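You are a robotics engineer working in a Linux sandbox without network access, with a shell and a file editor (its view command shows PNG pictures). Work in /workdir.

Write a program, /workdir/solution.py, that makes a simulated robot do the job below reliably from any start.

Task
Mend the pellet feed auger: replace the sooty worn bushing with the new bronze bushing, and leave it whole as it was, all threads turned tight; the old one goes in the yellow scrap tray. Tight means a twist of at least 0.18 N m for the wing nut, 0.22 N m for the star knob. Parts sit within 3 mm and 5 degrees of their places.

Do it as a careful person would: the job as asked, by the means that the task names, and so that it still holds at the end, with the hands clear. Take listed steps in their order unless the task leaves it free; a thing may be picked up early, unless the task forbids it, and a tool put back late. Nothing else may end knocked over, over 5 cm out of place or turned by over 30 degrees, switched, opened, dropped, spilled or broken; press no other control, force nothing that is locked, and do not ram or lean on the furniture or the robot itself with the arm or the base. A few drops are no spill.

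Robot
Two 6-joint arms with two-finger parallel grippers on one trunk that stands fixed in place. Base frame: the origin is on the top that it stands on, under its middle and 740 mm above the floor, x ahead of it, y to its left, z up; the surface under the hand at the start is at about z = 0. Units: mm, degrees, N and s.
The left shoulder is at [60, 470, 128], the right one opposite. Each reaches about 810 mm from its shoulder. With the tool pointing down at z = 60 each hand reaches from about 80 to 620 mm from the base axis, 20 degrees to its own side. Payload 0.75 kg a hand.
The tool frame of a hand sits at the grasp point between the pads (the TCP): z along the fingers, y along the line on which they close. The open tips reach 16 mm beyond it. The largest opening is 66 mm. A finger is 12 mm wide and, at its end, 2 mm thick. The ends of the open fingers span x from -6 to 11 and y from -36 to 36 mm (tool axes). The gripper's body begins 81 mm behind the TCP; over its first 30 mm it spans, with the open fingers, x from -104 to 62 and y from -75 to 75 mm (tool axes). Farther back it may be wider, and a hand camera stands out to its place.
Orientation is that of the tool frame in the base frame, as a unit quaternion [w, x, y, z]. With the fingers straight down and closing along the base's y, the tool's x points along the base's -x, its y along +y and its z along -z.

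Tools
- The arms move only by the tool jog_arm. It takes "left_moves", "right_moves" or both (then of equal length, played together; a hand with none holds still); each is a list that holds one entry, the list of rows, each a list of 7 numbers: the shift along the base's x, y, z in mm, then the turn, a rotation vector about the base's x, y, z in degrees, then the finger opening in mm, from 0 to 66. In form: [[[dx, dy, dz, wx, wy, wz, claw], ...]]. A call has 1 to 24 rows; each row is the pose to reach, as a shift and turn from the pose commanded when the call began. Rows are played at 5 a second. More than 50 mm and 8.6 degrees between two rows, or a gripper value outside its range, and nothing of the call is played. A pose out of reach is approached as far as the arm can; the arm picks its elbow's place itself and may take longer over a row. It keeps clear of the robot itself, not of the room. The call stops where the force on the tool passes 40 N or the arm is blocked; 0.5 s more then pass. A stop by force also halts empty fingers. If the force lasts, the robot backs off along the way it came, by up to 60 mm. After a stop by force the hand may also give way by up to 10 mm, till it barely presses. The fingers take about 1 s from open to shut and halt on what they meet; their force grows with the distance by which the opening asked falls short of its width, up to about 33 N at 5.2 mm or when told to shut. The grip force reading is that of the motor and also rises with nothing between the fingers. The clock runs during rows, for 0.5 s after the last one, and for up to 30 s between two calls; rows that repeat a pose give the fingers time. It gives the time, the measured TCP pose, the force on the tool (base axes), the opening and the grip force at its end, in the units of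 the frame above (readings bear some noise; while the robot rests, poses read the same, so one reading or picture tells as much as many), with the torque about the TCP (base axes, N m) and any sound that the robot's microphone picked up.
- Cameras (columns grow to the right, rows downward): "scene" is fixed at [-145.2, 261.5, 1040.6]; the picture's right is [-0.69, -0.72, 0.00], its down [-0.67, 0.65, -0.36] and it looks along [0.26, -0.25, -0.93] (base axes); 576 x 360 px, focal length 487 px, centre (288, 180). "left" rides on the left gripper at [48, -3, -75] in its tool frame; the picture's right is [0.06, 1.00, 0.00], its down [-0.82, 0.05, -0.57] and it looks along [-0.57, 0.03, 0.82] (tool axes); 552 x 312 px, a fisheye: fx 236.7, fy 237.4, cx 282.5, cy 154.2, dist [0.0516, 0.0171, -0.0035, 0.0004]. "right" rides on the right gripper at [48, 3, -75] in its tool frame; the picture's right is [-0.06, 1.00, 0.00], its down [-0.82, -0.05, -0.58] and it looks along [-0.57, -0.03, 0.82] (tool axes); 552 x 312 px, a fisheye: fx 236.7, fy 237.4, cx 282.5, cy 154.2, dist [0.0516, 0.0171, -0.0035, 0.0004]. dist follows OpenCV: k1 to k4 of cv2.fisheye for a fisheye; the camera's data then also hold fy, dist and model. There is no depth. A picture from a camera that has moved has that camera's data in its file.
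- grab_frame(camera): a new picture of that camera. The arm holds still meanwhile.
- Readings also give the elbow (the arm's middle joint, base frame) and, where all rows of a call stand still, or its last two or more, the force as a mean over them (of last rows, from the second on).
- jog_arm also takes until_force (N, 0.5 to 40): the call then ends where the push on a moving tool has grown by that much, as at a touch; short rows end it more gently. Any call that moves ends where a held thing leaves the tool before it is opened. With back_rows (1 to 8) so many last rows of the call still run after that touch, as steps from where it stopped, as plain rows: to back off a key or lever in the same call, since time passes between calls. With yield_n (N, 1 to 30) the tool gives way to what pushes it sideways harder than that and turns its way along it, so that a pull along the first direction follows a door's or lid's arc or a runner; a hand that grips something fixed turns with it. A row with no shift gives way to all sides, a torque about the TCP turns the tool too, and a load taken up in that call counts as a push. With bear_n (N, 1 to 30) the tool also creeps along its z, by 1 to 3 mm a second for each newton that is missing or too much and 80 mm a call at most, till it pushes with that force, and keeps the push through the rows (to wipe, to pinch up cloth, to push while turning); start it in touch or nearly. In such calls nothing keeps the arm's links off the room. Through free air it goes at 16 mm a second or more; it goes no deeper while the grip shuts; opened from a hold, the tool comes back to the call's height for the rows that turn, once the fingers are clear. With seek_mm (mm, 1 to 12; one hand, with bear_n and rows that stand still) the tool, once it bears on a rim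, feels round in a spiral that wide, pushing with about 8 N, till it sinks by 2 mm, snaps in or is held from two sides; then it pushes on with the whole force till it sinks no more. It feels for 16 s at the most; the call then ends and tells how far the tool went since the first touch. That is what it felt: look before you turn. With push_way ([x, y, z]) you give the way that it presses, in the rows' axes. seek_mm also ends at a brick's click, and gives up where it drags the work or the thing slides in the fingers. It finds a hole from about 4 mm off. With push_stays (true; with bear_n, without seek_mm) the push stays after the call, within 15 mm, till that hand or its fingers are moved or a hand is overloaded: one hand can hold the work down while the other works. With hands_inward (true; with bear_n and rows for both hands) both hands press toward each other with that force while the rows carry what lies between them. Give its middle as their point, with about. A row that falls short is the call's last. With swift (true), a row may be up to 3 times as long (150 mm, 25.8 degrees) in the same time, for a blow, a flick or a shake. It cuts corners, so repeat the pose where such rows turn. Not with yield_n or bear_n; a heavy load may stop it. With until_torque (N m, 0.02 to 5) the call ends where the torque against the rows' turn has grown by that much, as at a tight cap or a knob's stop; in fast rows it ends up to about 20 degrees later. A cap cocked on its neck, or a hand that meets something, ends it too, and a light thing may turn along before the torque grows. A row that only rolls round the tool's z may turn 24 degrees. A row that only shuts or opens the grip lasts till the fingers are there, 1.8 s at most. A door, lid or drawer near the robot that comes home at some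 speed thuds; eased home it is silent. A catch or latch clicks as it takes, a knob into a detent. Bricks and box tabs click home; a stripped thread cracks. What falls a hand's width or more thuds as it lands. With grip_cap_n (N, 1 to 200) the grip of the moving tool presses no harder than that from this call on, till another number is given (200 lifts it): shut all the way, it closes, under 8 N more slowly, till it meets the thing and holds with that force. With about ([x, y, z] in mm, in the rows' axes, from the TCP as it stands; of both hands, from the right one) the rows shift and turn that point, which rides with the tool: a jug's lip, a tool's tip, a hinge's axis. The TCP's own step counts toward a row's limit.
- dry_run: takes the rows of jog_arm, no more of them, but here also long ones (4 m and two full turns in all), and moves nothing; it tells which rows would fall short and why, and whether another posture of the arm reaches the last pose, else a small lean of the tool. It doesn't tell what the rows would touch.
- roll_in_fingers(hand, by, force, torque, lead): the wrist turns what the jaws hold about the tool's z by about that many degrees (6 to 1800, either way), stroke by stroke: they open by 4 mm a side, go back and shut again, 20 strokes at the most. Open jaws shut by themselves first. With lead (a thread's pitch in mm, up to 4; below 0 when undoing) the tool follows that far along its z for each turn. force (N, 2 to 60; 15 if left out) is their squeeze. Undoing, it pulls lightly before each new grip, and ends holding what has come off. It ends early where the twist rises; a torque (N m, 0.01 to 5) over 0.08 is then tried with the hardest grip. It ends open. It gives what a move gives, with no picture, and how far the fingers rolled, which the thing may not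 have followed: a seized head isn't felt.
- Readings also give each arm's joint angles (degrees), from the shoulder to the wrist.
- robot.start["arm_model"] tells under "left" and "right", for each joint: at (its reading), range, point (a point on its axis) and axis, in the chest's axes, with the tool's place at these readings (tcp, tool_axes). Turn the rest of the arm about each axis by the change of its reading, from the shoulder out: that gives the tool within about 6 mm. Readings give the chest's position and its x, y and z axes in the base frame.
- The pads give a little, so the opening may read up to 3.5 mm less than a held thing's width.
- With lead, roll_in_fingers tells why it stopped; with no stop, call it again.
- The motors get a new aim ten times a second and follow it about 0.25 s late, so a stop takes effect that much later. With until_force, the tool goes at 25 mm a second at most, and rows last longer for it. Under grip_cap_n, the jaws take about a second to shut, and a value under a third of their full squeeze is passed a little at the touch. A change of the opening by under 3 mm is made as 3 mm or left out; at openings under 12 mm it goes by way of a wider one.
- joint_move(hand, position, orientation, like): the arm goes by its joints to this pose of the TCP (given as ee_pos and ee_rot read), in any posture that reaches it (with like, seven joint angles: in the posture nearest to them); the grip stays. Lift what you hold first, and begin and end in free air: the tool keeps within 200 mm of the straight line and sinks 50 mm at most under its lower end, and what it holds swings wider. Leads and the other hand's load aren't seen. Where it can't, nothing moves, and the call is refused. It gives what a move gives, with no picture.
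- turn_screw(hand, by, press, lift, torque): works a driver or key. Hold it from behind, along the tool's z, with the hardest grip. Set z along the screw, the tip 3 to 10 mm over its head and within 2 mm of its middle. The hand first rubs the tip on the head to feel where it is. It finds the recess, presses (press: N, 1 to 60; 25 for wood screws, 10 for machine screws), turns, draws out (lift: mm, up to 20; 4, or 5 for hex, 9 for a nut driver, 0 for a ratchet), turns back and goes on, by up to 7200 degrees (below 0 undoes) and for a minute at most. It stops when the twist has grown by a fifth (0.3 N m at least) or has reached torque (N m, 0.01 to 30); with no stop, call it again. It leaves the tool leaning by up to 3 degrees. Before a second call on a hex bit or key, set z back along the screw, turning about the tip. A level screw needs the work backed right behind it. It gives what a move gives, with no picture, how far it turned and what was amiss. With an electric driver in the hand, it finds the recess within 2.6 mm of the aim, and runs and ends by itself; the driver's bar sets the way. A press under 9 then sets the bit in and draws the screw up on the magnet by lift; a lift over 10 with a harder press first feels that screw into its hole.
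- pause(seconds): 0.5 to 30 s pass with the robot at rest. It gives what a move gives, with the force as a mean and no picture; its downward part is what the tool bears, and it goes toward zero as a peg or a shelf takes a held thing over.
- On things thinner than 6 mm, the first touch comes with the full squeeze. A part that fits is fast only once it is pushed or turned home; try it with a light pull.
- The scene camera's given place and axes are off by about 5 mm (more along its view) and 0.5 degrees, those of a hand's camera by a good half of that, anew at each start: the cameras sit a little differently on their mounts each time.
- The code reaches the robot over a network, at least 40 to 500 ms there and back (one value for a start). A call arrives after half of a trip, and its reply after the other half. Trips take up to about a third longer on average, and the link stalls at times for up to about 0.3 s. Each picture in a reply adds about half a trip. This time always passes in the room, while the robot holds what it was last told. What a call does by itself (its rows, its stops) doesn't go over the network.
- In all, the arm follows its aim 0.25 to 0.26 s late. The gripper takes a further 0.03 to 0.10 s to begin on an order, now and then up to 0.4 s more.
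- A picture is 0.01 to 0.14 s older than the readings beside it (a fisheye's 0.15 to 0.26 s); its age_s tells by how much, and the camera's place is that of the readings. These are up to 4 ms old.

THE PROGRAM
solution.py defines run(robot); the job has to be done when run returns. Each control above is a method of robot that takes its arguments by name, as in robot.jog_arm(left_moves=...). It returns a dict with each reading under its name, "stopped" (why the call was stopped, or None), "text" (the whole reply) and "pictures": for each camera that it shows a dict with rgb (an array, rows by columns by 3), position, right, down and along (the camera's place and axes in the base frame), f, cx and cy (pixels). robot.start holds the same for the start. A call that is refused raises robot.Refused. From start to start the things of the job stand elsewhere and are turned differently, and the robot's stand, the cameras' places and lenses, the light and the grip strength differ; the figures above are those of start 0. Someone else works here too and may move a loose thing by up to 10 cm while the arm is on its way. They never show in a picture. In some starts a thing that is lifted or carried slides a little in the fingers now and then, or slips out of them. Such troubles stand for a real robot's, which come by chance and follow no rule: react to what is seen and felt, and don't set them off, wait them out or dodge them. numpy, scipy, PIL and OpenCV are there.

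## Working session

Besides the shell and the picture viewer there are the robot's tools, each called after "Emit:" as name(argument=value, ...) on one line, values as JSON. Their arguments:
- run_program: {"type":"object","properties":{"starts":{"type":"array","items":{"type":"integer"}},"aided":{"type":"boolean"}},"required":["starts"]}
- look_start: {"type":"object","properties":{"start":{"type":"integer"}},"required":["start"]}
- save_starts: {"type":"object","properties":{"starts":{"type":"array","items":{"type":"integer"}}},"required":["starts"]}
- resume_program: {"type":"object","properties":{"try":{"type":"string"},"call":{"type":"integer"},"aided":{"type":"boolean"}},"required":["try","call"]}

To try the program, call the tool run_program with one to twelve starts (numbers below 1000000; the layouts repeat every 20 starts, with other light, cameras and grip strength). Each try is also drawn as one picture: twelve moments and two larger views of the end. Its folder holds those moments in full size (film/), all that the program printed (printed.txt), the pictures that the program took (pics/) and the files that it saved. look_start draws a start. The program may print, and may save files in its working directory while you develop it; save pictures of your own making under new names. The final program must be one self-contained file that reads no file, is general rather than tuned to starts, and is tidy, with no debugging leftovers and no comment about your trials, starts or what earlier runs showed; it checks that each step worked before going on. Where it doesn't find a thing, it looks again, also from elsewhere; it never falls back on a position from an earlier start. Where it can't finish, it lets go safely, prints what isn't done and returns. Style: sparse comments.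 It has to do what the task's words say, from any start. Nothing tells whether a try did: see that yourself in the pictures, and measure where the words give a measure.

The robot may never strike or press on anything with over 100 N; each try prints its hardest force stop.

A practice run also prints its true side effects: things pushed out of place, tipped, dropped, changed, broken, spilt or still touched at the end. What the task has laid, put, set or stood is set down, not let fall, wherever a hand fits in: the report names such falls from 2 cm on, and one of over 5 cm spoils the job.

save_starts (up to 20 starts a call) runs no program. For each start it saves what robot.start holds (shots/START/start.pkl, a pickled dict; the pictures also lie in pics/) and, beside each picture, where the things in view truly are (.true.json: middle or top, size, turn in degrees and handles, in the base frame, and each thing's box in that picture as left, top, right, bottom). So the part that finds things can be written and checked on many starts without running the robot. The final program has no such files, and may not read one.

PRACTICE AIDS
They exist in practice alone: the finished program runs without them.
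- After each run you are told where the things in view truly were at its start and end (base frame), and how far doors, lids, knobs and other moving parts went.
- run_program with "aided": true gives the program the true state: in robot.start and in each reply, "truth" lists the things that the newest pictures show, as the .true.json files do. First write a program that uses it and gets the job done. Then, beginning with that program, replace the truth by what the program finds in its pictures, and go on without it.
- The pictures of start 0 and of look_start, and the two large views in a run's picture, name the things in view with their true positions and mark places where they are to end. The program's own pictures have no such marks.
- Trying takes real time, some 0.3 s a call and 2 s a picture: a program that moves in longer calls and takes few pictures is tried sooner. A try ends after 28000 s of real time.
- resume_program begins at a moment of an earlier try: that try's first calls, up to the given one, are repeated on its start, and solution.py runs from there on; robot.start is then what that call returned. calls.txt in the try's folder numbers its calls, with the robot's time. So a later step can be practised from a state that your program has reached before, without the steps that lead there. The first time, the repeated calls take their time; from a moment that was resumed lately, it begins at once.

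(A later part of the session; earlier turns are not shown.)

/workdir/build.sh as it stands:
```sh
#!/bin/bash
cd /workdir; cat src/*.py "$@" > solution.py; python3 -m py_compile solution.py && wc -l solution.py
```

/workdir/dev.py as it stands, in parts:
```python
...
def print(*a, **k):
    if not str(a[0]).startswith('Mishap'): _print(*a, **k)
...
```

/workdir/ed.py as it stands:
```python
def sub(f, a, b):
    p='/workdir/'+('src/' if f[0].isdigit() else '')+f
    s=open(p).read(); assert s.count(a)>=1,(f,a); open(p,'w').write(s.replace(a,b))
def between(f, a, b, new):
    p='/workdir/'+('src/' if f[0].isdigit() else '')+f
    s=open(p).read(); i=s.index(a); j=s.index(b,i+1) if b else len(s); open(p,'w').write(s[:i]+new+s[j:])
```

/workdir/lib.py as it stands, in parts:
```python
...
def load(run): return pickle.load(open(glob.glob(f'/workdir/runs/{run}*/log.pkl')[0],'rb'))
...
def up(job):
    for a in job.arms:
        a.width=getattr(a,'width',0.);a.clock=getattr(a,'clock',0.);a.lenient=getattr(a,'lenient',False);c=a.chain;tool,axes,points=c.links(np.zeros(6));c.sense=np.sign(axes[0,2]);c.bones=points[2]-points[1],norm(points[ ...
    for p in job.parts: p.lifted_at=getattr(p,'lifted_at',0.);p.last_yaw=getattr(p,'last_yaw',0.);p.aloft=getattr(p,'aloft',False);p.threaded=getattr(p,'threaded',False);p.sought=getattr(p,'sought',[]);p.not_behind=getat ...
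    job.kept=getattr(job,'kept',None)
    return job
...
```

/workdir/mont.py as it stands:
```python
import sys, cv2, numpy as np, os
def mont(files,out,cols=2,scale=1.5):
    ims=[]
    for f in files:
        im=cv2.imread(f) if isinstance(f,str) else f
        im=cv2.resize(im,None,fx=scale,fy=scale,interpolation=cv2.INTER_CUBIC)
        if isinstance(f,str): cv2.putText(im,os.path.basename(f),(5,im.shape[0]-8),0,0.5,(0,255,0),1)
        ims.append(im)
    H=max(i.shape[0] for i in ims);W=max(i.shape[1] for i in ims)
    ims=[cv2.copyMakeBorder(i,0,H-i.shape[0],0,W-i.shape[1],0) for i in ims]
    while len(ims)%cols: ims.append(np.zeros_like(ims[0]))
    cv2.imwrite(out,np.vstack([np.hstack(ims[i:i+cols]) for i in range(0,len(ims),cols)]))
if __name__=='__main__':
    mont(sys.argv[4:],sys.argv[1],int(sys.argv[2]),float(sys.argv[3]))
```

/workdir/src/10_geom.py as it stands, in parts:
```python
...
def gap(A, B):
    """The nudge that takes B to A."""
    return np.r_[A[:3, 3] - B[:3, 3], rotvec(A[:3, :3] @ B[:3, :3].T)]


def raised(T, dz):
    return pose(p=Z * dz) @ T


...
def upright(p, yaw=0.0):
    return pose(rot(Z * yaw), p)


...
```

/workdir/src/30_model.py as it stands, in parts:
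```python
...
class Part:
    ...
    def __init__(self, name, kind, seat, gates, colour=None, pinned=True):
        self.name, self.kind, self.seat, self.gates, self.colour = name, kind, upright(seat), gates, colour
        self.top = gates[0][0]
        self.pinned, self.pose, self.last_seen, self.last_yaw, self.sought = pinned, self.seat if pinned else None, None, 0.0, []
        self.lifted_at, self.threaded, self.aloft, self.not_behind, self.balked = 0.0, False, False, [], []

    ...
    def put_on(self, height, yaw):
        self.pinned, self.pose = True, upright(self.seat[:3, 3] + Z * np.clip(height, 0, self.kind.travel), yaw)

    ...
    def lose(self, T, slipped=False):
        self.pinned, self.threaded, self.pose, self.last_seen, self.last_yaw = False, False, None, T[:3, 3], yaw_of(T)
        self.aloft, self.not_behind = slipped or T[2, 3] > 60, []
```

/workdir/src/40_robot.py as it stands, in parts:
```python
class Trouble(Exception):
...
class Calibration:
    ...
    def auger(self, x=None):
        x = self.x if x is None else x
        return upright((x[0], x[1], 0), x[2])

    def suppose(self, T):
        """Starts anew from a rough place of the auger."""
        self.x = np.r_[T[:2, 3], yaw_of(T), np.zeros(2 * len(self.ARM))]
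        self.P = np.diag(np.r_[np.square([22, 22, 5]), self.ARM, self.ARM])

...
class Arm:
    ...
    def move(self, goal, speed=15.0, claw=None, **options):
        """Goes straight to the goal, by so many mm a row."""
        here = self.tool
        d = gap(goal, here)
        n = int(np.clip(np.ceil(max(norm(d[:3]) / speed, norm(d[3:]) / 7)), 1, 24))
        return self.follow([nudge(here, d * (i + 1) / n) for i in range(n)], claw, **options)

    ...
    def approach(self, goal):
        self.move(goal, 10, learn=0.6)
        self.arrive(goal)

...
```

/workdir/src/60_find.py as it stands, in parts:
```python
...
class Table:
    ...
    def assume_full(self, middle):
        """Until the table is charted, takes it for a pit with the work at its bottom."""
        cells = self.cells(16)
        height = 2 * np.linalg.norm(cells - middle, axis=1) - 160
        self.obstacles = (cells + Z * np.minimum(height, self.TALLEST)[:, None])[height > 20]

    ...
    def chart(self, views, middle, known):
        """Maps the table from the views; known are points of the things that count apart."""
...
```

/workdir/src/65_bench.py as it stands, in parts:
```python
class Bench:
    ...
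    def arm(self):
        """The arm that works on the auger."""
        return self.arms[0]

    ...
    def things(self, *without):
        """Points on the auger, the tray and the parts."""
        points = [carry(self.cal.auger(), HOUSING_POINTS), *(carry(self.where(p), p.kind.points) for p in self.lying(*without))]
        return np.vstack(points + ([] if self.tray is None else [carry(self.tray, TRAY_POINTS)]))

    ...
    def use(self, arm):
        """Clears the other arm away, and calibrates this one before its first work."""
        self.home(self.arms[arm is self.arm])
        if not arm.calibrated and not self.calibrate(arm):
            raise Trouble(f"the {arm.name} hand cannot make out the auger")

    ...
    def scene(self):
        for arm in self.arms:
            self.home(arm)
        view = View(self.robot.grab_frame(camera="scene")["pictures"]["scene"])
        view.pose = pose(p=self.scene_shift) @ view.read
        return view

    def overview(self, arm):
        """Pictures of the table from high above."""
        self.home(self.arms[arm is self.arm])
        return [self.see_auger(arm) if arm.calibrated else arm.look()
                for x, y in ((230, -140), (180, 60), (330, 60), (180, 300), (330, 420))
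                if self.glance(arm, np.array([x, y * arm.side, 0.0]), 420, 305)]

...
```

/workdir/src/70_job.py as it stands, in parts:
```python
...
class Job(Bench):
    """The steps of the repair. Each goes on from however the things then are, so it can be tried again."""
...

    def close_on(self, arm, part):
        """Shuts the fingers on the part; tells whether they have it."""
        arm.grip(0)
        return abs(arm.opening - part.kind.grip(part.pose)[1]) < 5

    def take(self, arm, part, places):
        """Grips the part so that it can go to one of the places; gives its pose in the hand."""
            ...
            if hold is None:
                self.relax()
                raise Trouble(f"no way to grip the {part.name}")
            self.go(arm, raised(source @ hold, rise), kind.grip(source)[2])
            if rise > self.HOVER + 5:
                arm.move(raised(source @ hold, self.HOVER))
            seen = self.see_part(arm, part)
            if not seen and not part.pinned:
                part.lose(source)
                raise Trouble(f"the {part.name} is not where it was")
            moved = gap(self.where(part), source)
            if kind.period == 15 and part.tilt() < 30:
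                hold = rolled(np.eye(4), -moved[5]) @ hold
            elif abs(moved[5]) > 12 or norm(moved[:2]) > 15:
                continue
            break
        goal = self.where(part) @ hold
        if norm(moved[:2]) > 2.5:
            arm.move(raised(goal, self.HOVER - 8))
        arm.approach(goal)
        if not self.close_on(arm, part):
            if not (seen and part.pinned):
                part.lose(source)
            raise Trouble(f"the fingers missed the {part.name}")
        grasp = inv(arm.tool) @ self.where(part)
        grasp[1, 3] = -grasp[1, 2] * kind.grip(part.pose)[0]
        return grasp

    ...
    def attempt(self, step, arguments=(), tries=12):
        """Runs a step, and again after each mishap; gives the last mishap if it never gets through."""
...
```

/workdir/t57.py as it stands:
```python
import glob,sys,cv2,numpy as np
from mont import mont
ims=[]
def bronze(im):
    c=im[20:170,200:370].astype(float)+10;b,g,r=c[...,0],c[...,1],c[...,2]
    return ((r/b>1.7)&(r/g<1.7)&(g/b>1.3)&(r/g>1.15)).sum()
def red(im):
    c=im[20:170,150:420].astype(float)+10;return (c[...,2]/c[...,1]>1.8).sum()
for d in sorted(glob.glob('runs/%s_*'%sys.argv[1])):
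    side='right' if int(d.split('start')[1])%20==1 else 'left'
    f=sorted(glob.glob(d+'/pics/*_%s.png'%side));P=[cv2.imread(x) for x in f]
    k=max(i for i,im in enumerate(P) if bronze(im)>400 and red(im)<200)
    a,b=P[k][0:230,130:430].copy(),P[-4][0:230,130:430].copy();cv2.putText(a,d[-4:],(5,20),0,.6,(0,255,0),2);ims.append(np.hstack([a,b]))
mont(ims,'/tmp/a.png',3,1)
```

View /tmp/b.png

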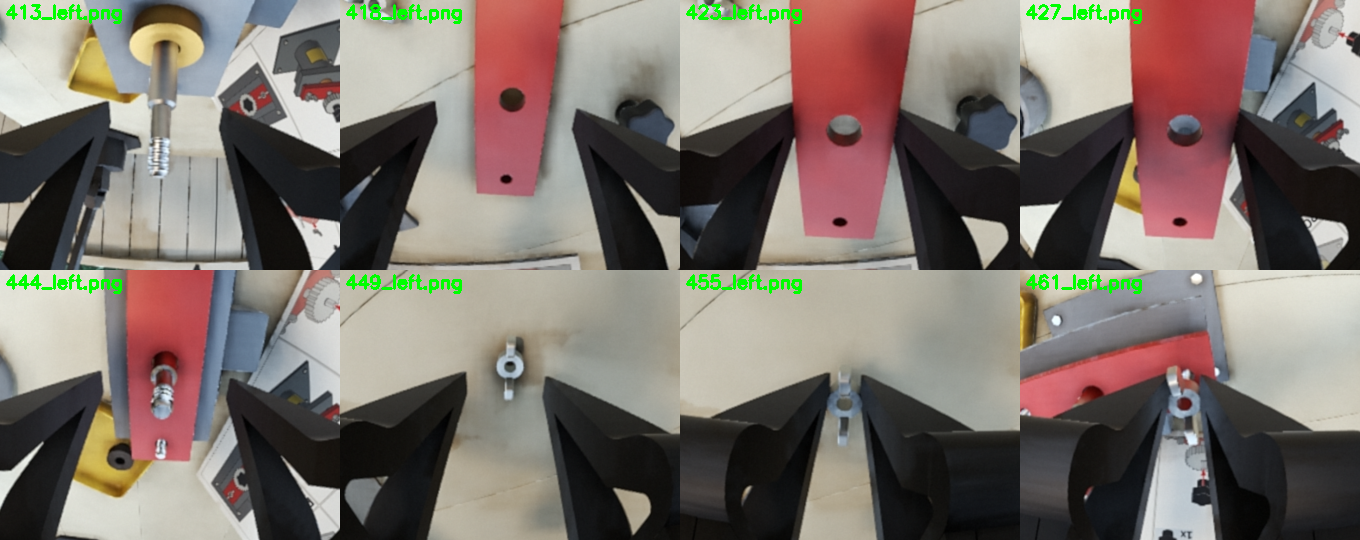

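Emit:
run_program(starts=[3019,2015,3020,3021,3022,3023,3024,3025,3026,3027,3028,3032], aided=false)

```text
start 3019: the program ran to its end; ended at 743 s after 458 calls; force stops 0; side effects: none; picture: runs/069_start3019/film.png
truly, at the start (base frame, mm): new bronze bushing middle [297.0, 37.0, 12.0], turned -171.0 degrees; retainer plate middle [185.0, 110.0, 111.0], turned -90.0 degrees; drive gear middle [185.0, 110.0, 143.0], turned -90.0 degrees; wing nut middle [185.0, 165.0, 126.0], turned -90.0 degrees; wing nut middle [185.0, 55.0, 126.0], turned -90.0 degrees; star knob middle [185.0, 110.0, 164.0], turned -90.0 degrees; yellow scrap tray inside top [180.0, -180.0, 4.0], turned -90.0 degrees; leaflet middle [469.0, 21.0, 133.0], turned -101.0 degrees; yellow scrap tray middle [180.0, -180.0, 13.0], turned -90.0 degrees
truly, at the end (base frame, mm): new bronze bushing middle [185.0, 110.0, 94.0], turned -143.0 degrees; retainer plate middle [133.0, 321.0, 5.0], turned 4.0 degrees; drive gear middle [321.0, 204.0, 7.0], turned 61.0 degrees; wing nut middle [438.0, 406.0, 10.0], turned -30.0 degrees; wing nut middle [379.0, 345.0, 10.0], turned 2.0 degrees; star knob middle [299.0, 366.0, 15.0], turned 92.0 degrees; sooty worn bushing middle [178.0, -170.0, 16.0], turned -54.0 degrees; yellow scrap tray inside top [180.0, -180.0, 4.0], turned -90.0 degrees
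Mishap: the retainer plate is not where it was.
Mishap: the fingers are held up.
Mishap: the fingers are held up.
Mishap: the fingers are held up.
Mishap: the fingers are held up.
Mishap: the fingers are held up.
Mishap: the fingers are held up.
Mishap: the fingers are held up.
Mishap: the fingers are held up.
Mishap: the fingers are held up.
Mishap: the fingers are held up.
Mishap: the fingers are held up.
Giving up, as the fingers are held up. Not done: fit the retainer plate; fit the first wing nut; fit the second wing nut; fit the drive gear; fit the star knob; clear the hands.

start 2015: the program ran to its end; ended at 1350 s after 636 calls; force stops 0; side effects: none; picture: runs/069_start2015/film.png
truly, at the start (base frame, mm): new bronze bushing middle [233.0, -50.0, 12.0], turned -30.0 degrees; retainer plate middle [185.0, 110.0, 111.0], turned -90.0 degrees; drive gear middle [185.0, 110.0, 143.0], turned -90.0 degrees; wing nut middle [185.0, 165.0, 126.0], turned -90.0 degrees; wing nut middle [185.0, 55.0, 126.0], turned -90.0 degrees; star knob middle [185.0, 110.0, 164.0], turned -90.0 degrees; yellow scrap tray inside top [180.0, -180.0, 4.0], turned -90.0 degrees; leaflet middle [471.0, -8.0, 133.0], turned -101.0 degrees; yellow scrap tray middle [180.0, -180.0, 13.0], turned -90.0 degrees
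truly, at the end (base frame, mm): retainer plate middle [184.0, 109.0, 111.0], turned -90.0 degrees; drive gear middle [185.0, 110.0, 143.0], turned -90.0 degrees; wing nut middle [185.0, 165.0, 126.0], turned -74.0 degrees; wing nut middle [185.0, 55.0, 126.0], turned -82.0 degrees; star knob middle [185.0, 110.0, 164.0], turned 30.0 degrees; sooty worn bushing middle [180.0, -154.0, 16.0], turned -15.0 degrees; yellow scrap tray inside top [180.0, -180.0, 4.0], turned -90.0 degrees
Mishap: the worn bushing slipped out of the fingers.
The auger is mended and the worn bushing is in the tray.

start 3020: the program ran to its end; ended at 1169 s after 637 calls; force stops 0; side effects: none; picture: runs/069_start3020/film.png
truly, at the start (base frame, mm): new bronze bushing middle [176.0, 203.0, 12.0], turned 128.0 degrees; retainer plate middle [135.0, 60.0, 111.0], turned -90.0 degrees; drive gear middle [135.0, 60.0, 143.0], turned -90.0 degrees; wing nut middle [135.0, 115.0, 126.0], turned -90.0 degrees; wing nut middle [135.0, 5.0, 126.0], turned -90.0 degrees; star knob middle [135.0, 60.0, 164.0], turned -90.0 degrees; yellow scrap tray inside top [130.0, -230.0, 4.0], turned -90.0 degrees; leaflet middle [380.0, 166.0, 133.0], turned -102.0 degrees; yellow scrap tray middle [130.0, -230.0, 13.0], turned -90.0 degrees
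truly, at the end (base frame, mm): retainer plate middle [135.0, 60.0, 111.0], turned -90.0 degrees; drive gear middle [135.0, 60.0, 143.0], turned -90.0 degrees; wing nut middle [135.0, 115.0, 126.0], turned 6.0 degrees; wing nut middle [135.0, 5.0, 126.0], turned -33.0 degrees; star knob middle [135.0, 60.0, 164.0], turned 13.0 degrees; sooty worn bushing middle [131.0, -218.0, 16.0], turned -110.0 degrees; yellow scrap tray inside top [130.0, -230.0, 4.0], turned -90.0 degrees; enamel mug middle [500.0, 640.0, 40.0], turned 50.0 degrees; leaflet middle [380.0, 166.0, 133.0], turned -102.0 degrees
Mishap: the new bushing is not where it was.
The auger is mended and the worn bushing is in the tray.

start 3021: the program ran to its end; ended at 1131 s after 638 calls; force stops 0; side effects: none; picture: runs/069_start3021/film.png
truly, at the start (base frame, mm): new bronze bushing middle [286.0, -25.0, 12.0], turned 1.0 degrees; retainer plate middle [115.0, -110.0, 111.0], turned 90.0 degrees; drive gear middle [115.0, -110.0, 143.0], turned 90.0 degrees; wing nut middle [115.0, -165.0, 126.0], turned 90.0 degrees; wing nut middle [115.0, -55.0, 126.0], turned 90.0 degrees; star knob middle [115.0, -110.0, 164.0], turned 90.0 degrees; yellow scrap tray inside top [120.0, 180.0, 4.0], turned 90.0 degrees
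truly, at the end (base frame, mm): new bronze bushing middle [115.0, -110.0, 94.0], turned -7.0 degrees; retainer plate middle [115.0, -109.0, 111.0], turned 90.0 degrees; drive gear middle [115.0, -109.0, 143.0], turned 90.0 degrees; wing nut middle [115.0, -165.0, 126.0], turned 108.0 degrees; wing nut middle [115.0, -55.0, 126.0], turned 144.0 degrees; star knob middle [115.0, -110.0, 164.0], turned -163.0 degrees; sooty worn bushing middle [119.0, 181.0, 16.0], turned 23.0 degrees; yellow scrap tray inside top [120.0, 180.0, 4.0], turned 90.0 degrees
Mishap: the fingers slid off the first wing nut.
The auger is mended and the worn bushing is in the tray.

start 3022: the program ran to its end; ended at 1220 s after 623 calls; force stops 0; side effects: none; picture: runs/069_start3022/film.png
truly, at the start (base frame, mm): new bronze bushing middle [193.0, -47.0, 12.0], turned 150.0 degrees; retainer plate middle [285.0, 110.0, 111.0], turned -90.0 degrees; drive gear middle [285.0, 110.0, 143.0], turned -90.0 degrees; wing nut middle [285.0, 165.0, 126.0], turned -90.0 degrees; wing nut middle [285.0, 55.0, 126.0], turned -90.0 degrees; star knob middle [285.0, 110.0, 164.0], turned -90.0 degrees; yellow scrap tray inside top [280.0, -180.0, 4.0], turned -90.0 degrees; yellow scrap tray middle [280.0, -180.0, 13.0], turned -90.0 degrees; leaflet middle [576.0, 183.0, 133.0], turned -91.0 degrees
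truly, at the end (base frame, mm): retainer plate middle [285.0, 111.0, 111.0], turned -90.0 degrees; drive gear middle [286.0, 110.0, 143.0], turned -90.0 degrees; wing nut middle [285.0, 165.0, 126.0], turned -77.0 degrees; wing nut middle [285.0, 55.0, 126.0], turned -84.0 degrees; star knob middle [285.0, 110.0, 164.0], turned 46.0 degrees; sooty worn bushing middle [282.0, -145.0, 16.0], turned -24.0 degrees; yellow scrap tray inside top [280.0, -180.0, 4.0], turned -90.0 degrees; yellow scrap tray middle [280.0, -180.0, 13.0], turned -90.0 degrees
The auger is mended and the worn bushing is in the tray.

start 3023: the program ran to its end; ended at 1121 s after 614 calls; force stops 0; side effects: none; picture: runs/069_start3023/film.png
truly, at the start (base frame, mm): new bronze bushing middle [182.0, 14.0, 12.0], turned 159.0 degrees; retainer plate middle [285.0, 110.0, 111.0], turned -90.0 degrees; drive gear middle [285.0, 110.0, 143.0], turned -90.0 degrees; wing nut middle [285.0, 165.0, 126.0], turned -90.0 degrees; wing nut middle [285.0, 55.0, 126.0], turned -90.0 degrees; star knob middle [285.0, 110.0, 164.0], turned -90.0 degrees; yellow scrap tray inside top [280.0, -180.0, 4.0], turned -90.0 degrees; yellow scrap tray middle [280.0, -180.0, 13.0], turned -90.0 degrees; leaflet middle [567.0, 60.0, 133.0], turned -80.0 degrees
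truly, at the end (base frame, mm): retainer plate middle [284.0, 111.0, 111.0], turned -90.0 degrees; drive gear middle [285.0, 110.0, 143.0], turned 45.0 degrees; wing nut middle [285.0, 165.0, 126.0], turned -74.0 degrees; wing nut middle [285.0, 55.0, 126.0], turned -103.0 degrees; star knob middle [285.0, 110.0, 164.0], turned 43.0 degrees; sooty worn bushing middle [280.0, -145.0, 16.0], turned 90.0 degrees; yellow scrap tray inside top [280.0, -180.0, 4.0], turned -90.0 degrees
Mishap: the drive gear is not where it was.
The auger is mended and the worn bushing is in the tray.

start 3024: the program ran to its end; ended at 1421 s after 685 calls; force stops 0; side effects: none; picture: runs/069_start3024/film.png
truly, at the start (base frame, mm): new bronze bushing middle [139.0, 188.0, 12.0], turned 147.0 degrees; retainer plate middle [285.0, 110.0, 111.0], turned -90.0 degrees; drive gear middle [285.0, 110.0, 143.0], turned -90.0 degrees; wing nut middle [285.0, 165.0, 126.0], turned -90.0 degrees; wing nut middle [285.0, 55.0, 126.0], turned -90.0 degrees; star knob middle [285.0, 110.0, 164.0], turned -90.0 degrees; yellow scrap tray inside top [280.0, -180.0, 4.0], turned -90.0 degrees; leaflet middle [468.0, 236.0, 133.0], turned -83.0 degrees; yellow scrap tray middle [280.0, -180.0, 13.0], turned -90.0 degrees
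truly, at the end (base frame, mm): retainer plate middle [285.0, 110.0, 111.0], turned -90.0 degrees; drive gear middle [285.0, 110.0, 143.0], turned -60.0 degrees; wing nut middle [285.0, 165.0, 126.0], turned -71.0 degrees; wing nut middle [285.0, 55.0, 126.0], turned -83.0 degrees; star knob middle [285.0, 110.0, 164.0], turned 46.0 degrees; sooty worn bushing middle [278.0, -144.0, 16.0], turned 116.0 degrees; yellow scrap tray inside top [280.0, -180.0, 4.0], turned -90.0 degrees; leaflet middle [468.0, 236.0, 133.0], turned -83.0 degrees
Mishap: the drive gear slipped out of the fingers.
The auger is mended and the worn bushing is in the tray.

start 3025: the program ran to its end; ended at 1162 s after 666 calls; force stops 0; side effects: none; picture: runs/069_start3025/film.png
truly, at the start (base frame, mm): new bronze bushing middle [117.0, 107.0, 12.0], turned 124.0 degrees; retainer plate middle [285.0, 110.0, 111.0], turned -90.0 degrees; drive gear middle [285.0, 110.0, 143.0], turned -90.0 degrees; wing nut middle [285.0, 165.0, 126.0], turned -90.0 degrees; wing nut middle [285.0, 55.0, 126.0], turned -90.0 degrees; star knob middle [285.0, 110.0, 164.0], turned -90.0 degrees; yellow scrap tray inside top [231.0, -97.0, 4.0], turned 95.0 degrees; leaflet middle [549.0, 212.0, 133.0], turned -79.0 degrees; yellow scrap tray middle [231.0, -97.0, 13.0], turned 95.0 degrees
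truly, at the end (base frame, mm): retainer plate middle [286.0, 109.0, 111.0], turned -90.0 degrees; drive gear middle [285.0, 110.0, 143.0], turned -90.0 degrees; wing nut middle [285.0, 165.0, 126.0], turned -54.0 degrees; wing nut middle [285.0, 55.0, 126.0], turned -104.0 degrees; star knob middle [285.0, 110.0, 164.0], turned 60.0 degrees; sooty worn bushing middle [230.0, -72.0, 16.0], turned -111.0 degrees; yellow scrap tray inside top [231.0, -97.0, 4.0], turned 95.0 degrees; leaflet middle [549.0, 212.0, 133.0], turned -79.0 degrees
Mishap: the worn bushing slipped out of the fingers.
The auger is mended and the worn bushing is in the tray.

start 3026: the program ran to its end; ended at 1160 s after 598 calls; force stops 0; side effects: none; picture: runs/069_start3026/film.png
truly, at the start (base frame, mm): new bronze bushing middle [158.0, 25.0, 12.0], turned -103.0 degrees; retainer plate middle [285.0, 110.0, 111.0], turned -90.0 degrees; drive gear middle [285.0, 110.0, 143.0], turned -90.0 degrees; wing nut middle [285.0, 165.0, 126.0], turned -90.0 degrees; wing nut middle [285.0, 55.0, 126.0], turned -90.0 degrees; star knob middle [285.0, 110.0, 164.0], turned -90.0 degrees; yellow scrap tray inside top [280.0, -180.0, 4.0], turned -90.0 degrees; leaflet middle [483.0, 138.0, 133.0], turned -81.0 degrees; yellow scrap tray middle [280.0, -180.0, 13.0], turned -90.0 degrees
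truly, at the end (base frame, mm): retainer plate middle [284.0, 111.0, 111.0], turned -90.0 degrees; drive gear middle [286.0, 110.0, 143.0], turned -90.0 degrees; wing nut middle [285.0, 165.0, 126.0], turned -83.0 degrees; wing nut middle [285.0, 55.0, 126.0], turned -86.0 degrees; star knob middle [285.0, 110.0, 164.0], turned 46.0 degrees; sooty worn bushing middle [282.0, -143.0, 16.0], turned 116.0 degrees; yellow scrap tray inside top [280.0, -180.0, 4.0], turned -90.0 degrees; leaflet middle [483.0, 138.0, 133.0], turned -81.0 degrees
The auger is mended and the worn bushing is in the tray.

start 3027: the program ran to its end; ended at 1080 s after 612 calls; force stops 0; side effects: none; picture: runs/069_start3027/film.png
truly, at the start (base frame, mm): new bronze bushing middle [323.0, -29.0, 12.0], turned -108.0 degrees; retainer plate middle [285.0, 110.0, 111.0], turned -90.0 degrees; drive gear middle [285.0, 110.0, 143.0], turned -90.0 degrees; wing nut middle [285.0, 165.0, 126.0], turned -90.0 degrees; wing nut middle [285.0, 55.0, 126.0], turned -90.0 degrees; star knob middle [285.0, 110.0, 164.0], turned -90.0 degrees; sooty worn bushing middle [285.0, 110.0, 94.0], turned -90.0 degrees; yellow scrap tray inside top [174.0, -91.0, 4.0], turned -33.0 degrees; leaflet middle [500.0, 131.0, 133.0], turned -94.0 degrees; yellow scrap tray middle [174.0, -91.0, 13.0], turned -33.0 degrees
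truly, at the end (base frame, mm): new bronze bushing middle [285.0, 111.0, 94.0], turned -2.0 degrees; retainer plate middle [286.0, 110.0, 111.0], turned -90.0 degrees; drive gear middle [285.0, 110.0, 143.0], turned -90.0 degrees; wing nut middle [285.0, 165.0, 126.0], turned -91.0 degrees; wing nut middle [285.0, 55.0, 126.0], turned -87.0 degrees; star knob middle [285.0, 110.0, 164.0], turned 41.0 degrees; sooty worn bushing middle [197.0, -80.0, 16.0], turned 33.0 degrees; yellow scrap tray inside top [174.0, -91.0, 4.0], turned -33.0 degrees
The auger is mended and the worn bushing is in the tray.

start 3028: the program ran to its end; ended at 1272 s after 613 calls; force stops 0; side effects: none; picture: runs/069_start3028/film.png
truly, at the start (base frame, mm): new bronze bushing middle [297.0, 65.0, 12.0], turned 111.0 degrees; retainer plate middle [185.0, 110.0, 111.0], turned -90.0 degrees; drive gear middle [185.0, 110.0, 143.0], turned -90.0 degrees; wing nut middle [185.0, 165.0, 126.0], turned -90.0 degrees; wing nut middle [185.0, 55.0, 126.0], turned -90.0 degrees; star knob middle [185.0, 110.0, 164.0], turned -90.0 degrees; yellow scrap tray inside top [180.0, -180.0, 4.0], turned -90.0 degrees; leaflet middle [490.0, 181.0, 133.0], turned -92.0 degrees; yellow scrap tray middle [180.0, -180.0, 13.0], turned -90.0 degrees
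truly, at the end (base frame, mm): retainer plate middle [185.0, 111.0, 111.0], turned -90.0 degrees; drive gear middle [185.0, 110.0, 143.0], turned -90.0 degrees; wing nut middle [185.0, 165.0, 126.0], turned -86.0 degrees; wing nut middle [185.0, 55.0, 126.0], turned 79.0 degrees; star knob middle [185.0, 110.0, 164.0], turned 29.0 degrees; sooty worn bushing middle [181.0, -171.0, 16.0], turned 21.0 degrees; yellow scrap tray inside top [180.0, -180.0, 4.0], turned -90.0 degrees; leaflet middle [490.0, 181.0, 133.0], turned -92.0 degrees
Mishap: the worn bushing slipped out of the fingers.
Mishap: the worn bushing slipped out of the fingers.
The auger is mended and the worn bushing is in the tray.

start 3032: the program ran to its end; ended at 1454 s after 650 calls; force stops 0; side effects: none; picture: runs/069_start3032/film.png
truly, at the start (base frame, mm): new bronze bushing middle [140.0, 191.0, 12.0], turned 27.0 degrees; retainer plate middle [135.0, 60.0, 111.0], turned -90.0 degrees; drive gear middle [135.0, 60.0, 143.0], turned -90.0 degrees; wing nut middle [135.0, 115.0, 126.0], turned -90.0 degrees; wing nut middle [135.0, 5.0, 126.0], turned -90.0 degrees; star knob middle [135.0, 60.0, 164.0], turned -90.0 degrees; yellow scrap tray inside top [130.0, -230.0, 4.0], turned -90.0 degrees; leaflet middle [361.0, 177.0, 133.0], turned -96.0 degrees; yellow scrap tray middle [130.0, -230.0, 13.0], turned -90.0 degrees
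truly, at the end (base frame, mm): retainer plate middle [136.0, 59.0, 111.0], turned -90.0 degrees; drive gear middle [135.0, 59.0, 143.0], turned -90.0 degrees; wing nut middle [135.0, 115.0, 126.0], turned -39.0 degrees; wing nut middle [135.0, 5.0, 126.0], turned -70.0 degrees; star knob middle [135.0, 60.0, 164.0], turned 27.0 degrees; sooty worn bushing middle [130.0, -205.0, 16.0], turned -101.0 degrees; yellow scrap tray inside top [130.0, -230.0, 4.0], turned -90.0 degrees; enamel mug middle [500.0, 640.0, 40.0], turned 50.0 degrees; leaflet middle [361.0, 177.0, 133.0], turned -96.0 degrees
Mishap: the fingers are held up.
The auger is mended and the worn bushing is in the tray.
```

```bash
cd /workdir; grep -n "held up" -B22 src/40_robot.py | sed -n 1,40p; ls runs/069_start3019/pics/*.png | tail -26 | xargs -n1 basename | tr '\n' ' '; sed -n '395,458p' runs/069_start3019/calls.txt | tr '\n' ';'; python3 - <<'E'
import glob,cv2,numpy as np
fs=sorted(glob.glob('/workdir/runs/069_start3019/pics/*.png'))[-18:][:12]
ims=[cv2.putText(cv2.resize(cv2.imread(f),(552,312)),f.split('/')[-1],(5,18),0,.6,(0,255,0),2) for f in fs]
cv2.imwrite('/tmp/b.png',np.vstack([np.hstack(ims[i:i+3]) for i in range(0,12,3)]))
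E
```

```text
200-        t = np.linspace(0, 1, int(np.ceil(rows[-1])) + 1)[1:]
201-        t = (t - 0.4 * np.sin(2 * np.pi * t) / (2 * np.pi)) * rows[-1]
202-        targets = np.transpose([np.interp(t, rows, joint) for joint in way.T])
203-        for first in range(0, len(targets), 24):
204-            reply = self.play(targets[first:first + 24], claw, learn=0.25)
205-            if reply["stopped"]:
206-                break
207-        return reply
208-
209-    def settle(self, goal, side=0.7, height=1.5, tries=3):
210-        for _ in range(tries):
211-            e = gap(goal, self.tool)
212-            if norm(e[:2]) < side and abs(e[2]) < height and norm(e[3:]) < 1:
213-                return
214-            self.move(goal, 8, learn=0.6)
215-
216-    def arrive(self, goal, side=0.8, height=1.0):
217-        """As settle, for a pose that nothing should keep the hand from."""
218-        self.settle(goal, side, height, 4)
219-        e = gap(goal, self.tool)
220-        if norm(e[:2]) > 3.5 or abs(e[2]) > 4.5:
221-            self.adrift = True
222:            raise Trouble("the fingers are held up")
314_left.png 320_left.png 326_left.png 332_left.png 337_left.png 340_left.png 347_left.png 352_left.png 360_left.png 364_left.png 379_left.png 384_left.png 387_left.png 391_left.png 395_left.png 398_left.png 408_left.png 419_left.png 429_left.png 438_left.png 447_left.png 458_left.png 468_left.png 478_left.png 488_left.png 499_left.png 395 683.6 s jog_arm;396 684.4 s jog_arm;397 685.4 s joint_move;398 686.3 s jog_arm;399 687.4 s pause;400 687.5 s grab_frame;401 689.1 s jog_arm;402 689.9 s jog_arm;403 690.8 s jog_arm;404 691.6 s jog_arm;405 692.4 s jog_arm;406 693.5 s jog_arm;407 694.5 s joint_move;408 695.4 s jog_arm;409 696.5 s pause;410 696.6 s grab_frame;411 698.2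 s jog_arm;412 699.1 s jog_arm;413 699.9 s jog_arm;414 700.7 s jog_arm;415 701.6 s jog_arm;416 702.6 s jog_arm;417 703.7 s joint_move;418 704.5 s jog_arm;419 705.6 s pause;420 705.7 s grab_frame;421 707.3 s jog_arm;422 708.2 s jog_arm;423 709.0 s jog_arm;424 709.9 s jog_arm;425 710.7 s jog_arm;426 711.7 s jog_arm;427 712.8 s joint_move;428 713.6 s jog_arm;429 714.7 s pause;430 714.9 s grab_frame;431 716.4 s jog_arm;432 717.3 s jog_arm;433 718.1 s jog_arm;434 718.9 s jog_arm;435 719.8 s jog_arm;436 720.8 s jog_arm;437 721.9 s joint_move;438 722.7 s jog_arm;439 723.8 s pause;440 723.9 s grab_frame;441 725.6 s jog_arm;442 726.4 s jog_arm;443 727.2 s jog_arm;444 728.1 s jog_arm;445 728.9 s jog_arm;446 730.0 s jog_arm;447 731.1 s joint_move;448 731.9 s jog_arm;449 733.0 s pause;450 733.2 s grab_frame;451 734.7 s jog_arm;452 735.6 s jog_arm;453 736.4 s jog_arm;454 737.3 s jog_arm;455 738.1 s jog_arm;456 739.1 s jog_arm;457 740.0 s joint_move;458 743.4 s jog_arm;
```

View /tmp/b.png

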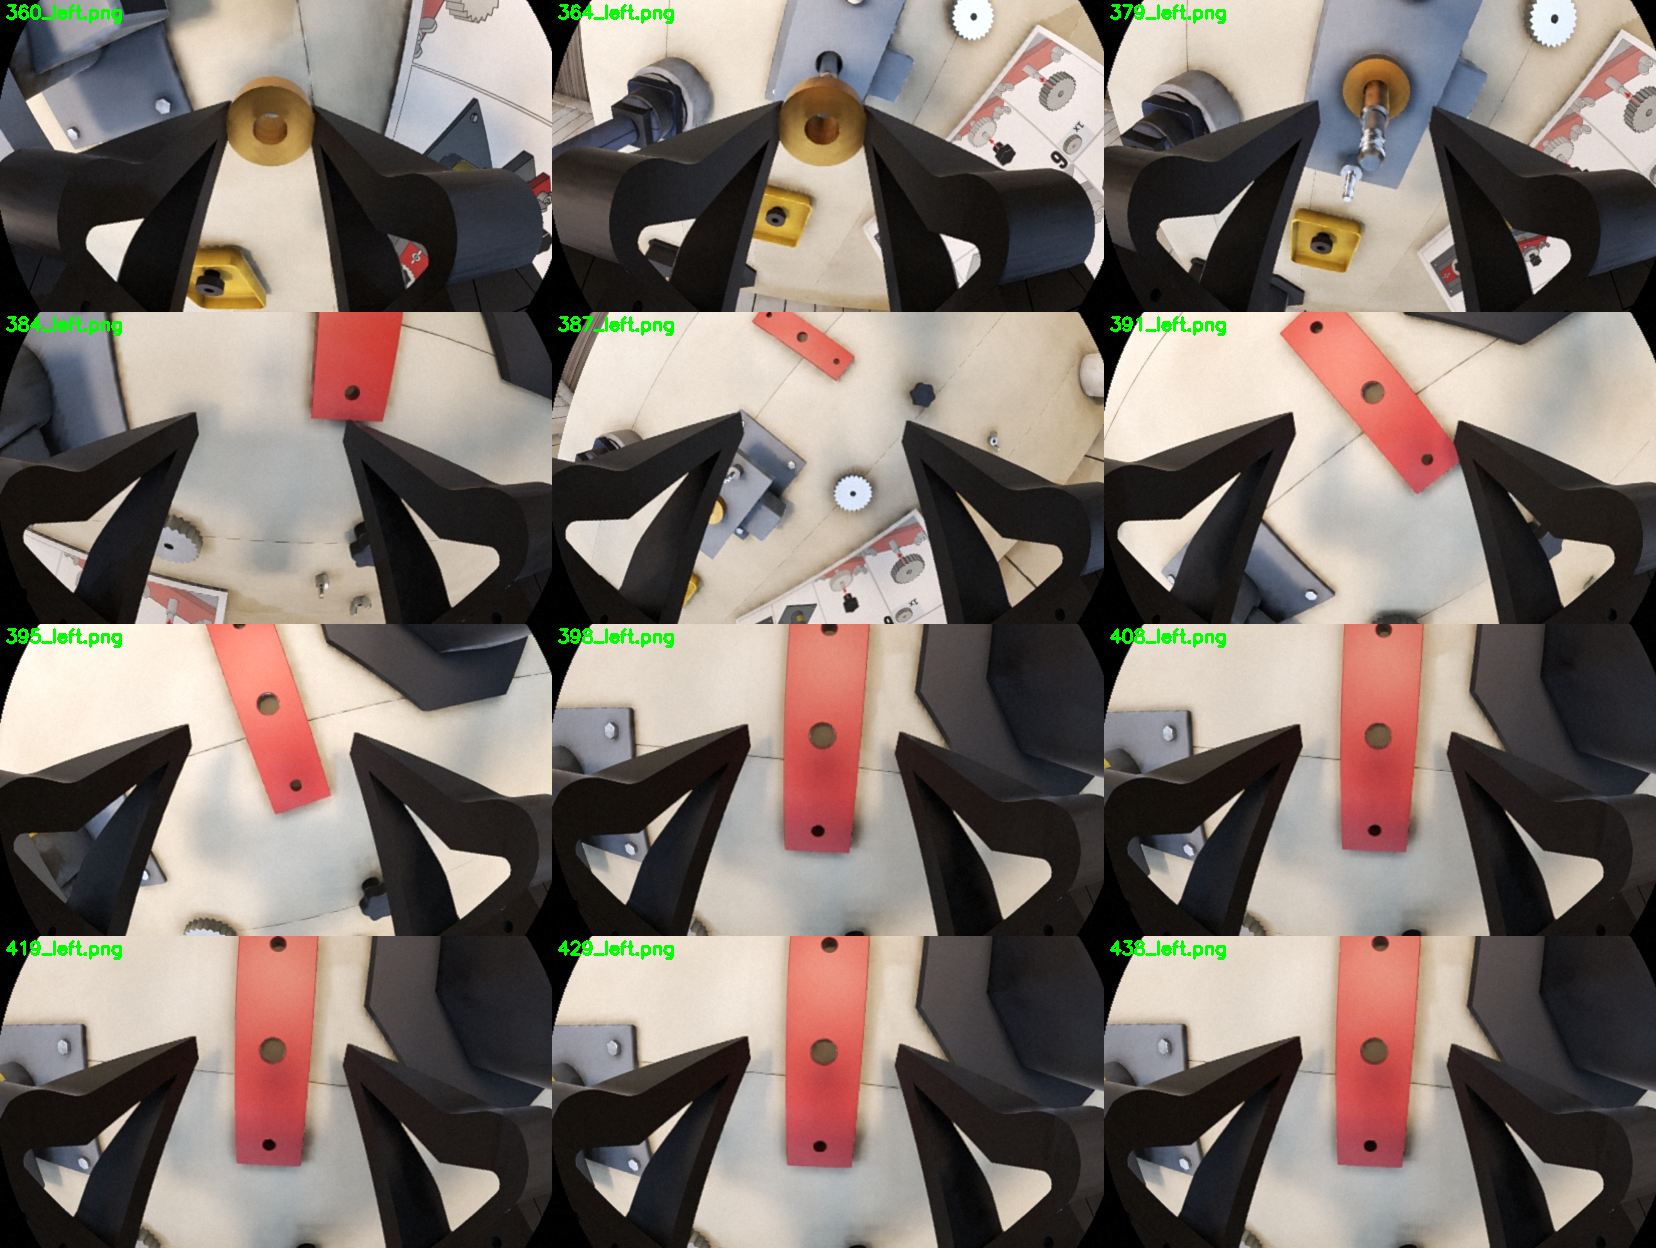

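```bash
cd /workdir && cat > solution.py <<'E'
import numpy as np, itertools
from scipy.spatial.transform import Rotation as R
def run(robot):
    s = robot.pause(seconds=0.5)
    print({k: s[k] for k in s if k.startswith('left_')})
    for dz in (-10, -20, -30, -40):
        print(dz, robot.dry_run(left_moves=[[[0, 0, dz, 0, 0, 0, 60]]])['text'][:330].replace('\n', ' | '))
    for dx in (-30, 0, 30, 55):
        for cant in (-16, -8, 0, 8, 16):
            row = ''
            for lean in (-36, -24, -12, 0, 12, 24, 36):
                w = (R.from_rotvec([0, lean, 0], degrees=True) * R.from_rotvec([cant, 0, 0], degrees=True)).as_rotvec(degrees=True)
                t = robot.dry_run(left_moves=[[[dx, 0, 0, *map(float, w), 60], [dx, 0, -35, *map(float, w), 60]]])['text']
                row += 'x' if 'short' in t and 'no row' not in t.lower() and 'none' not in t.lower() else '.'
            print(dx, cant, row)
    r = robot.jog_arm(left_moves=[[[0, 0, -7 * i, 0, 0, 0, 60] for i in range(1, 6)]])
    print(r['text'][:700])
E
```

```text
(no output)
```

Emit:
resume_program(try="069_start3019", call=409)

```text
start 3019: the program ran to its end; ended at 716 s after 146 calls; force stops 0; side effects: none; picture: runs/070_start3019/film.png
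truly, at the start (base frame, mm): new bronze bushing middle [297.0, 37.0, 12.0], turned -171.0 degrees; retainer plate middle [185.0, 110.0, 111.0], turned -90.0 degrees; drive gear middle [185.0, 110.0, 143.0], turned -90.0 degrees; wing nut middle [185.0, 165.0, 126.0], turned -90.0 degrees; wing nut middle [185.0, 55.0, 126.0], turned -90.0 degrees; star knob middle [185.0, 110.0, 164.0], turned -90.0 degrees; yellow scrap tray inside top [180.0, -180.0, 4.0], turned -90.0 degrees; leaflet middle [469.0, 21.0, 133.0], turned -101.0 degrees; yellow scrap tray middle [180.0, -180.0, 13.0], turned -90.0 degrees
truly, at the end (base frame, mm): new bronze bushing middle [185.0, 110.0, 94.0], turned -143.0 degrees; retainer plate middle [133.0, 321.0, 5.0], turned 4.0 degrees; drive gear middle [321.0, 204.0, 7.0], turned 61.0 degrees; wing nut middle [438.0, 406.0, 10.0], turned -30.0 degrees; wing nut middle [379.0, 345.0, 10.0], turned 2.0 degrees; star knob middle [299.0, 366.0, 15.0], turned 92.0 degrees; sooty worn bushing middle [178.0, -170.0, 16.0], turned -54.0 degrees; yellow scrap tray inside top [180.0, -180.0, 4.0], turned -90.0 degrees; leaflet middle [469.0, 21.0, 133.0], turned -101.0 degrees
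{'left_ee_pos': [140.1, 324.0, 52.0], 'left_ee_rot': [-0.148, 0.007, 0.989, 0.007], 'left_force': [0.9, -1.1, -5.8], 'left_mean force': [1.36, -0.62, -6.14], 'left_torque': [-0.21, -0.12, 0.11], 'left_opening': 59.8, 'left_grip_force': 0.1, 'left_joint angles': [47.1, -16.6, 0.0, 145.8, 13.1, 63.9, 39.1], 'left_elbow': [41.1, 491.0, 432.8]}
-10 every row is in reach
-20 every row is in reach
-30 every row is in reach
-40 every row is in reach
-30 -16 xxxxxxx
-30 -8 xxxxxxx
-30 0 xxxxx..
-30 8 xx.....
-30 16 xx.....
0 -16 xxxxx..
0 -8 xxxx...
0 0 xxx....
0 8 x......
0 16 x......
30 -16 xx.....
30 -8 xx.....
30 0 .......
30 8 .......
30 16 .......
55 -16 .......
55 -8 .......
55 0 .......
55 8 .......
55 16 .......
clock: 716.1
left_ee_pos: [142.9, 321.1, 21.1]
left_ee_rot: [-0.138, 0.008, 0.99, 0.005]
left_force: [1.1, -0.2, 4.7]
left_torque: [0.2, 0.13, -0.13]
left_opening: 59.8
left_grip_force: 0.0
left_joint angles: [47.7, -10.9, 0.0, 148.3, 13.8, 54.8, 37.7]
left_elbow: [60.8, 469.1, 434.0]
right_ee_pos: [331.1, -471.3, 346.5]
right_ee_rot: [0.004, -0.001, 1.0, -0.001]
right_force: [0.0, -0.4, -0.1]
right_torque: [-0.03, -0.01, -0.03]
right_opening: 65.9
right_grip_force: 0.1
right_joint angles: [-0.2, -12.9, 0.0, 80.9, -0.1, 111.5, -0.4]
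right_elbow: [51.0, -469.9, 434.4]
left joints allow a turn about the tool's z of: [210.0, -130.0]
chest position: [-0.0, 0.0, 127.9]
chest axes: [[1.0, 0.0, 0.0
```

```bash
cd /workdir && cp old/solution_069.py solution.py; sed -n '/def strain/,/def band/p' src/40_robot.py; sed -n '/def approach/,/def grip/p' src/40_robot.py
```

```text
    def strain(self, q):
        """0 well within the joints' limits, 1 at the nearest one."""
        return np.maximum(0, (1 - np.minimum(q - self.LIMITS[:, 0], self.LIMITS[:, 1] - q) / self.EASE).max(-1))

    def band(self, q):
    def approach(self, goal):
        self.move(goal, 10, learn=0.6)
        self.arrive(goal)

    def grip(self, claw):
```

Emit:
save_starts(starts=[3019])

```text
shots/3019: start.pkl, pics/000_scene.true.json, pics/000_right.true.json, pics/000_left.true.json
```

```bash
cd /workdir && cat > a.py <<'E'
from ed import *
sub('70_job.py','''    def close_on(self, arm, part):
''','''    def reach_down(self, arm, part, goal):
        """Takes the open hand down to the part; a loose one that it keeps falling short of is to be gripped otherwise."""
        try:
            arm.approach(goal)
        except Trouble:
            if part.eluded and not part.pinned:
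                arm.shunned.append(raised(goal, self.HOVER))
            part.eluded = True
            raise
        part.eluded = False

    def close_on(self, arm, part):
''')
sub('70_job.py','''            arm.move(raised(goal, self.HOVER - 8))
        arm.approach(goal)
''','''            arm.move(raised(goal, self.HOVER - 8))
        self.reach_down(arm, part, goal)
''')
sub('70_job.py','''        part.lose(source)
        arm.approach(hand)
''','''        part.lose(source)
        self.reach_down(arm, part, hand)
''')
sub('30_model.py','''self.lifted_at, self.threaded, self.aloft, self.not_behind, self.balked = 0.0, False, False, [], []''',
'''self.lifted_at, self.threaded, self.aloft, self.eluded, self.not_behind, self.balked = 0.0, False, False, False, [], []''')
sub('lib.py',"p.last_yaw=getattr(p,'last_yaw',0.);","p.last_yaw=getattr(p,'last_yaw',0.);p.eluded=False;")
E
python3 a.py; cat > harness.py <<'E'


def run(robot):
    import pickle
    class Proxy:
        start = pickle.load(open('/workdir/shots/3019/start.pkl', 'rb'))
        def __getattr__(s, k): return getattr(robot, k)
    job = Job(Proxy())
    now = robot.jog_arm(left_moves=[[[8 * i, 0, 25 * i, 0, 0, 0, 66] for i in range(1, 7)]])
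    for a in job.arms: a.take(now)
    A = upright((185, 110, 0), 90)
    job.cal.suppose(A); job.table.assume_full(A[:3, 3]); job.tray = upright((180, -180, 0), 90)
    for p in job.parts: p.pinned, p.pose = False, None
    job.new.put_on(0, 0)
    for p, xy, yaw in ((job.plate, (133, 321), 184), (job.gear, (321, 204), 61), (job.nuts[0], (438, 406), -30), (job.nuts[1], (379, 345), 2), (job.knob, (299, 366), 92)):
        p.pose = upright((*xy, 0), yaw)
    job.old.pose = upright((178, -170, 4))
    job.use(job.arm)
    views = [job.scene(), *job.overview(job.arm)]
    job.table.chart(views, job.cal.auger()[:3, 3], job.things())
    down = job.reach_down
    def spy(arm, part, goal):
        print(arm.name, part.name, np.round(goal[:3, 3]), 'z', np.round(goal[:3, 2], 2), 'lenient', arm.lenient, 'shunned', len(arm.shunned))
        try: down(arm, part, goal)
        finally: print('  gap', np.round(gap(goal, arm.tool), 1))
    job.reach_down = spy
    print('plate:', job.attempt(job.fit, (job.plate,)))
E
./build.sh harness.py
```

```text
2223 solution.py
```

Emit:
resume_program(try="069_start3019", call=409)

```text
start 3019: the program ran to its end; ended at 787 s after 67 calls; force stops 0; side effects: none; picture: runs/072_start3019/film.png
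truly, at the start (base frame, mm): new bronze bushing middle [297.0, 37.0, 12.0], turned -171.0 degrees; retainer plate middle [185.0, 110.0, 111.0], turned -90.0 degrees; drive gear middle [185.0, 110.0, 143.0], turned -90.0 degrees; wing nut middle [185.0, 165.0, 126.0], turned -90.0 degrees; wing nut middle [185.0, 55.0, 126.0], turned -90.0 degrees; star knob middle [185.0, 110.0, 164.0], turned -90.0 degrees; yellow scrap tray inside top [180.0, -180.0, 4.0], turned -90.0 degrees; leaflet middle [469.0, 21.0, 133.0], turned -101.0 degrees; yellow scrap tray middle [180.0, -180.0, 13.0], turned -90.0 degrees
truly, at the end (base frame, mm): retainer plate middle [186.0, 110.0, 111.0], turned -90.0 degrees; drive gear middle [321.0, 204.0, 7.0], turned 61.0 degrees; wing nut middle [438.0, 406.0, 10.0], turned -30.0 degrees; wing nut middle [379.0, 345.0, 10.0], turned 2.0 degrees; star knob middle [299.0, 366.0, 15.0], turned 92.0 degrees; sooty worn bushing middle [178.0, -170.0, 16.0], turned -54.0 degrees; yellow scrap tray inside top [180.0, -180.0, 4.0], turned -90.0 degrees; leaflet middle [469.0, 21.0, 133.0], turned -101.0 degrees; yellow scrap tray middle [180.0, -180.0, 13.0], turned -90.0 degrees
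left retainer plate [151. 318.  18.] z [-0.31 -0.01 -0.95] lenient False shunned 0
  gap [-0.7  0.4 -0.6  0.3  0.   0.1]
plate: None
```

```bash
cd /workdir && cp old/solution_069.py solution.py
```

```text
(no output)
```

```bash
cd /workdir && python3 - <<'E'
s=open('harness.py').read()
s=s.replace("    down = job.reach_down\n","""    down, approach, seen = job.reach_down, job.arm.approach, []
    def balky(goal):
        approach(goal); seen.append(1)
        if len(seen) <= 3: raise Trouble('the fingers are held up (forced)')
    job.arm.approach = balky
""")
open('harness.py','w').write(s)
E
./build.sh harness.py
```

```text
2227 solution.py
```

Emit:
resume_program(try="069_start3019", call=409)

```text
start 3019: the program ran to its end; ended at 822 s after 95 calls; force stops 0; side effects: none; picture: runs/073_start3019/film.png
truly, at the start (base frame, mm): new bronze bushing middle [297.0, 37.0, 12.0], turned -171.0 degrees; retainer plate middle [185.0, 110.0, 111.0], turned -90.0 degrees; drive gear middle [185.0, 110.0, 143.0], turned -90.0 degrees; wing nut middle [185.0, 165.0, 126.0], turned -90.0 degrees; wing nut middle [185.0, 55.0, 126.0], turned -90.0 degrees; star knob middle [185.0, 110.0, 164.0], turned -90.0 degrees; yellow scrap tray inside top [180.0, -180.0, 4.0], turned -90.0 degrees; leaflet middle [469.0, 21.0, 133.0], turned -101.0 degrees; yellow scrap tray middle [180.0, -180.0, 13.0], turned -90.0 degrees
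truly, at the end (base frame, mm): retainer plate middle [186.0, 110.0, 111.0], turned -90.0 degrees; drive gear middle [321.0, 204.0, 7.0], turned 61.0 degrees; wing nut middle [438.0, 406.0, 10.0], turned -30.0 degrees; wing nut middle [379.0, 345.0, 10.0], turned 2.0 degrees; star knob middle [299.0, 366.0, 15.0], turned 92.0 degrees; sooty worn bushing middle [178.0, -170.0, 16.0], turned -54.0 degrees; yellow scrap tray inside top [180.0, -180.0, 4.0], turned -90.0 degrees; leaflet middle [469.0, 21.0, 133.0], turned -101.0 degrees; yellow scrap tray middle [180.0, -180.0, 13.0], turned -90.0 degrees
left retainer plate [151. 318.  18.] z [-0.31 -0.01 -0.95] lenient False shunned 0
  gap [-0.1  0.5 -0.   0.3 -0.1 -0.2]
Mishap: the fingers are held up (forced).
left retainer plate [136. 317.  18.] z [-0.31 -0.01 -0.95] lenient False shunned 0
  gap [ -0.1  -0.8 -11.4   0.    0.2  -0.4]
Mishap: the fingers are held up.
left retainer plate [164. 317.  19.] z [-0.21 -0.01 -0.98] lenient False shunned 1
  gap [-0.5 -0.3  0.5  0.   0.   0. ]
Mishap: the fingers are held up (forced).
left retainer plate [140. 317.  19.] z [-0.67 -0.03 -0.74] lenient False shunned 2
  gap [ 0.6  0.  -0.4  0.1 -0.1 -0. ]
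Mishap: the fingers are held up (forced).
left retainer plate [136. 317.  18.] z [-0.31 -0.01 -0.95] lenient True shunned 0
  gap [ 0.8 -0.   0.4 -0.  -0.2  0.2]
plate: None
```

```bash
cd /workdir && cp old/solution_069.py solution.py; python3 t57.py 069
```

```text
(no output)
```

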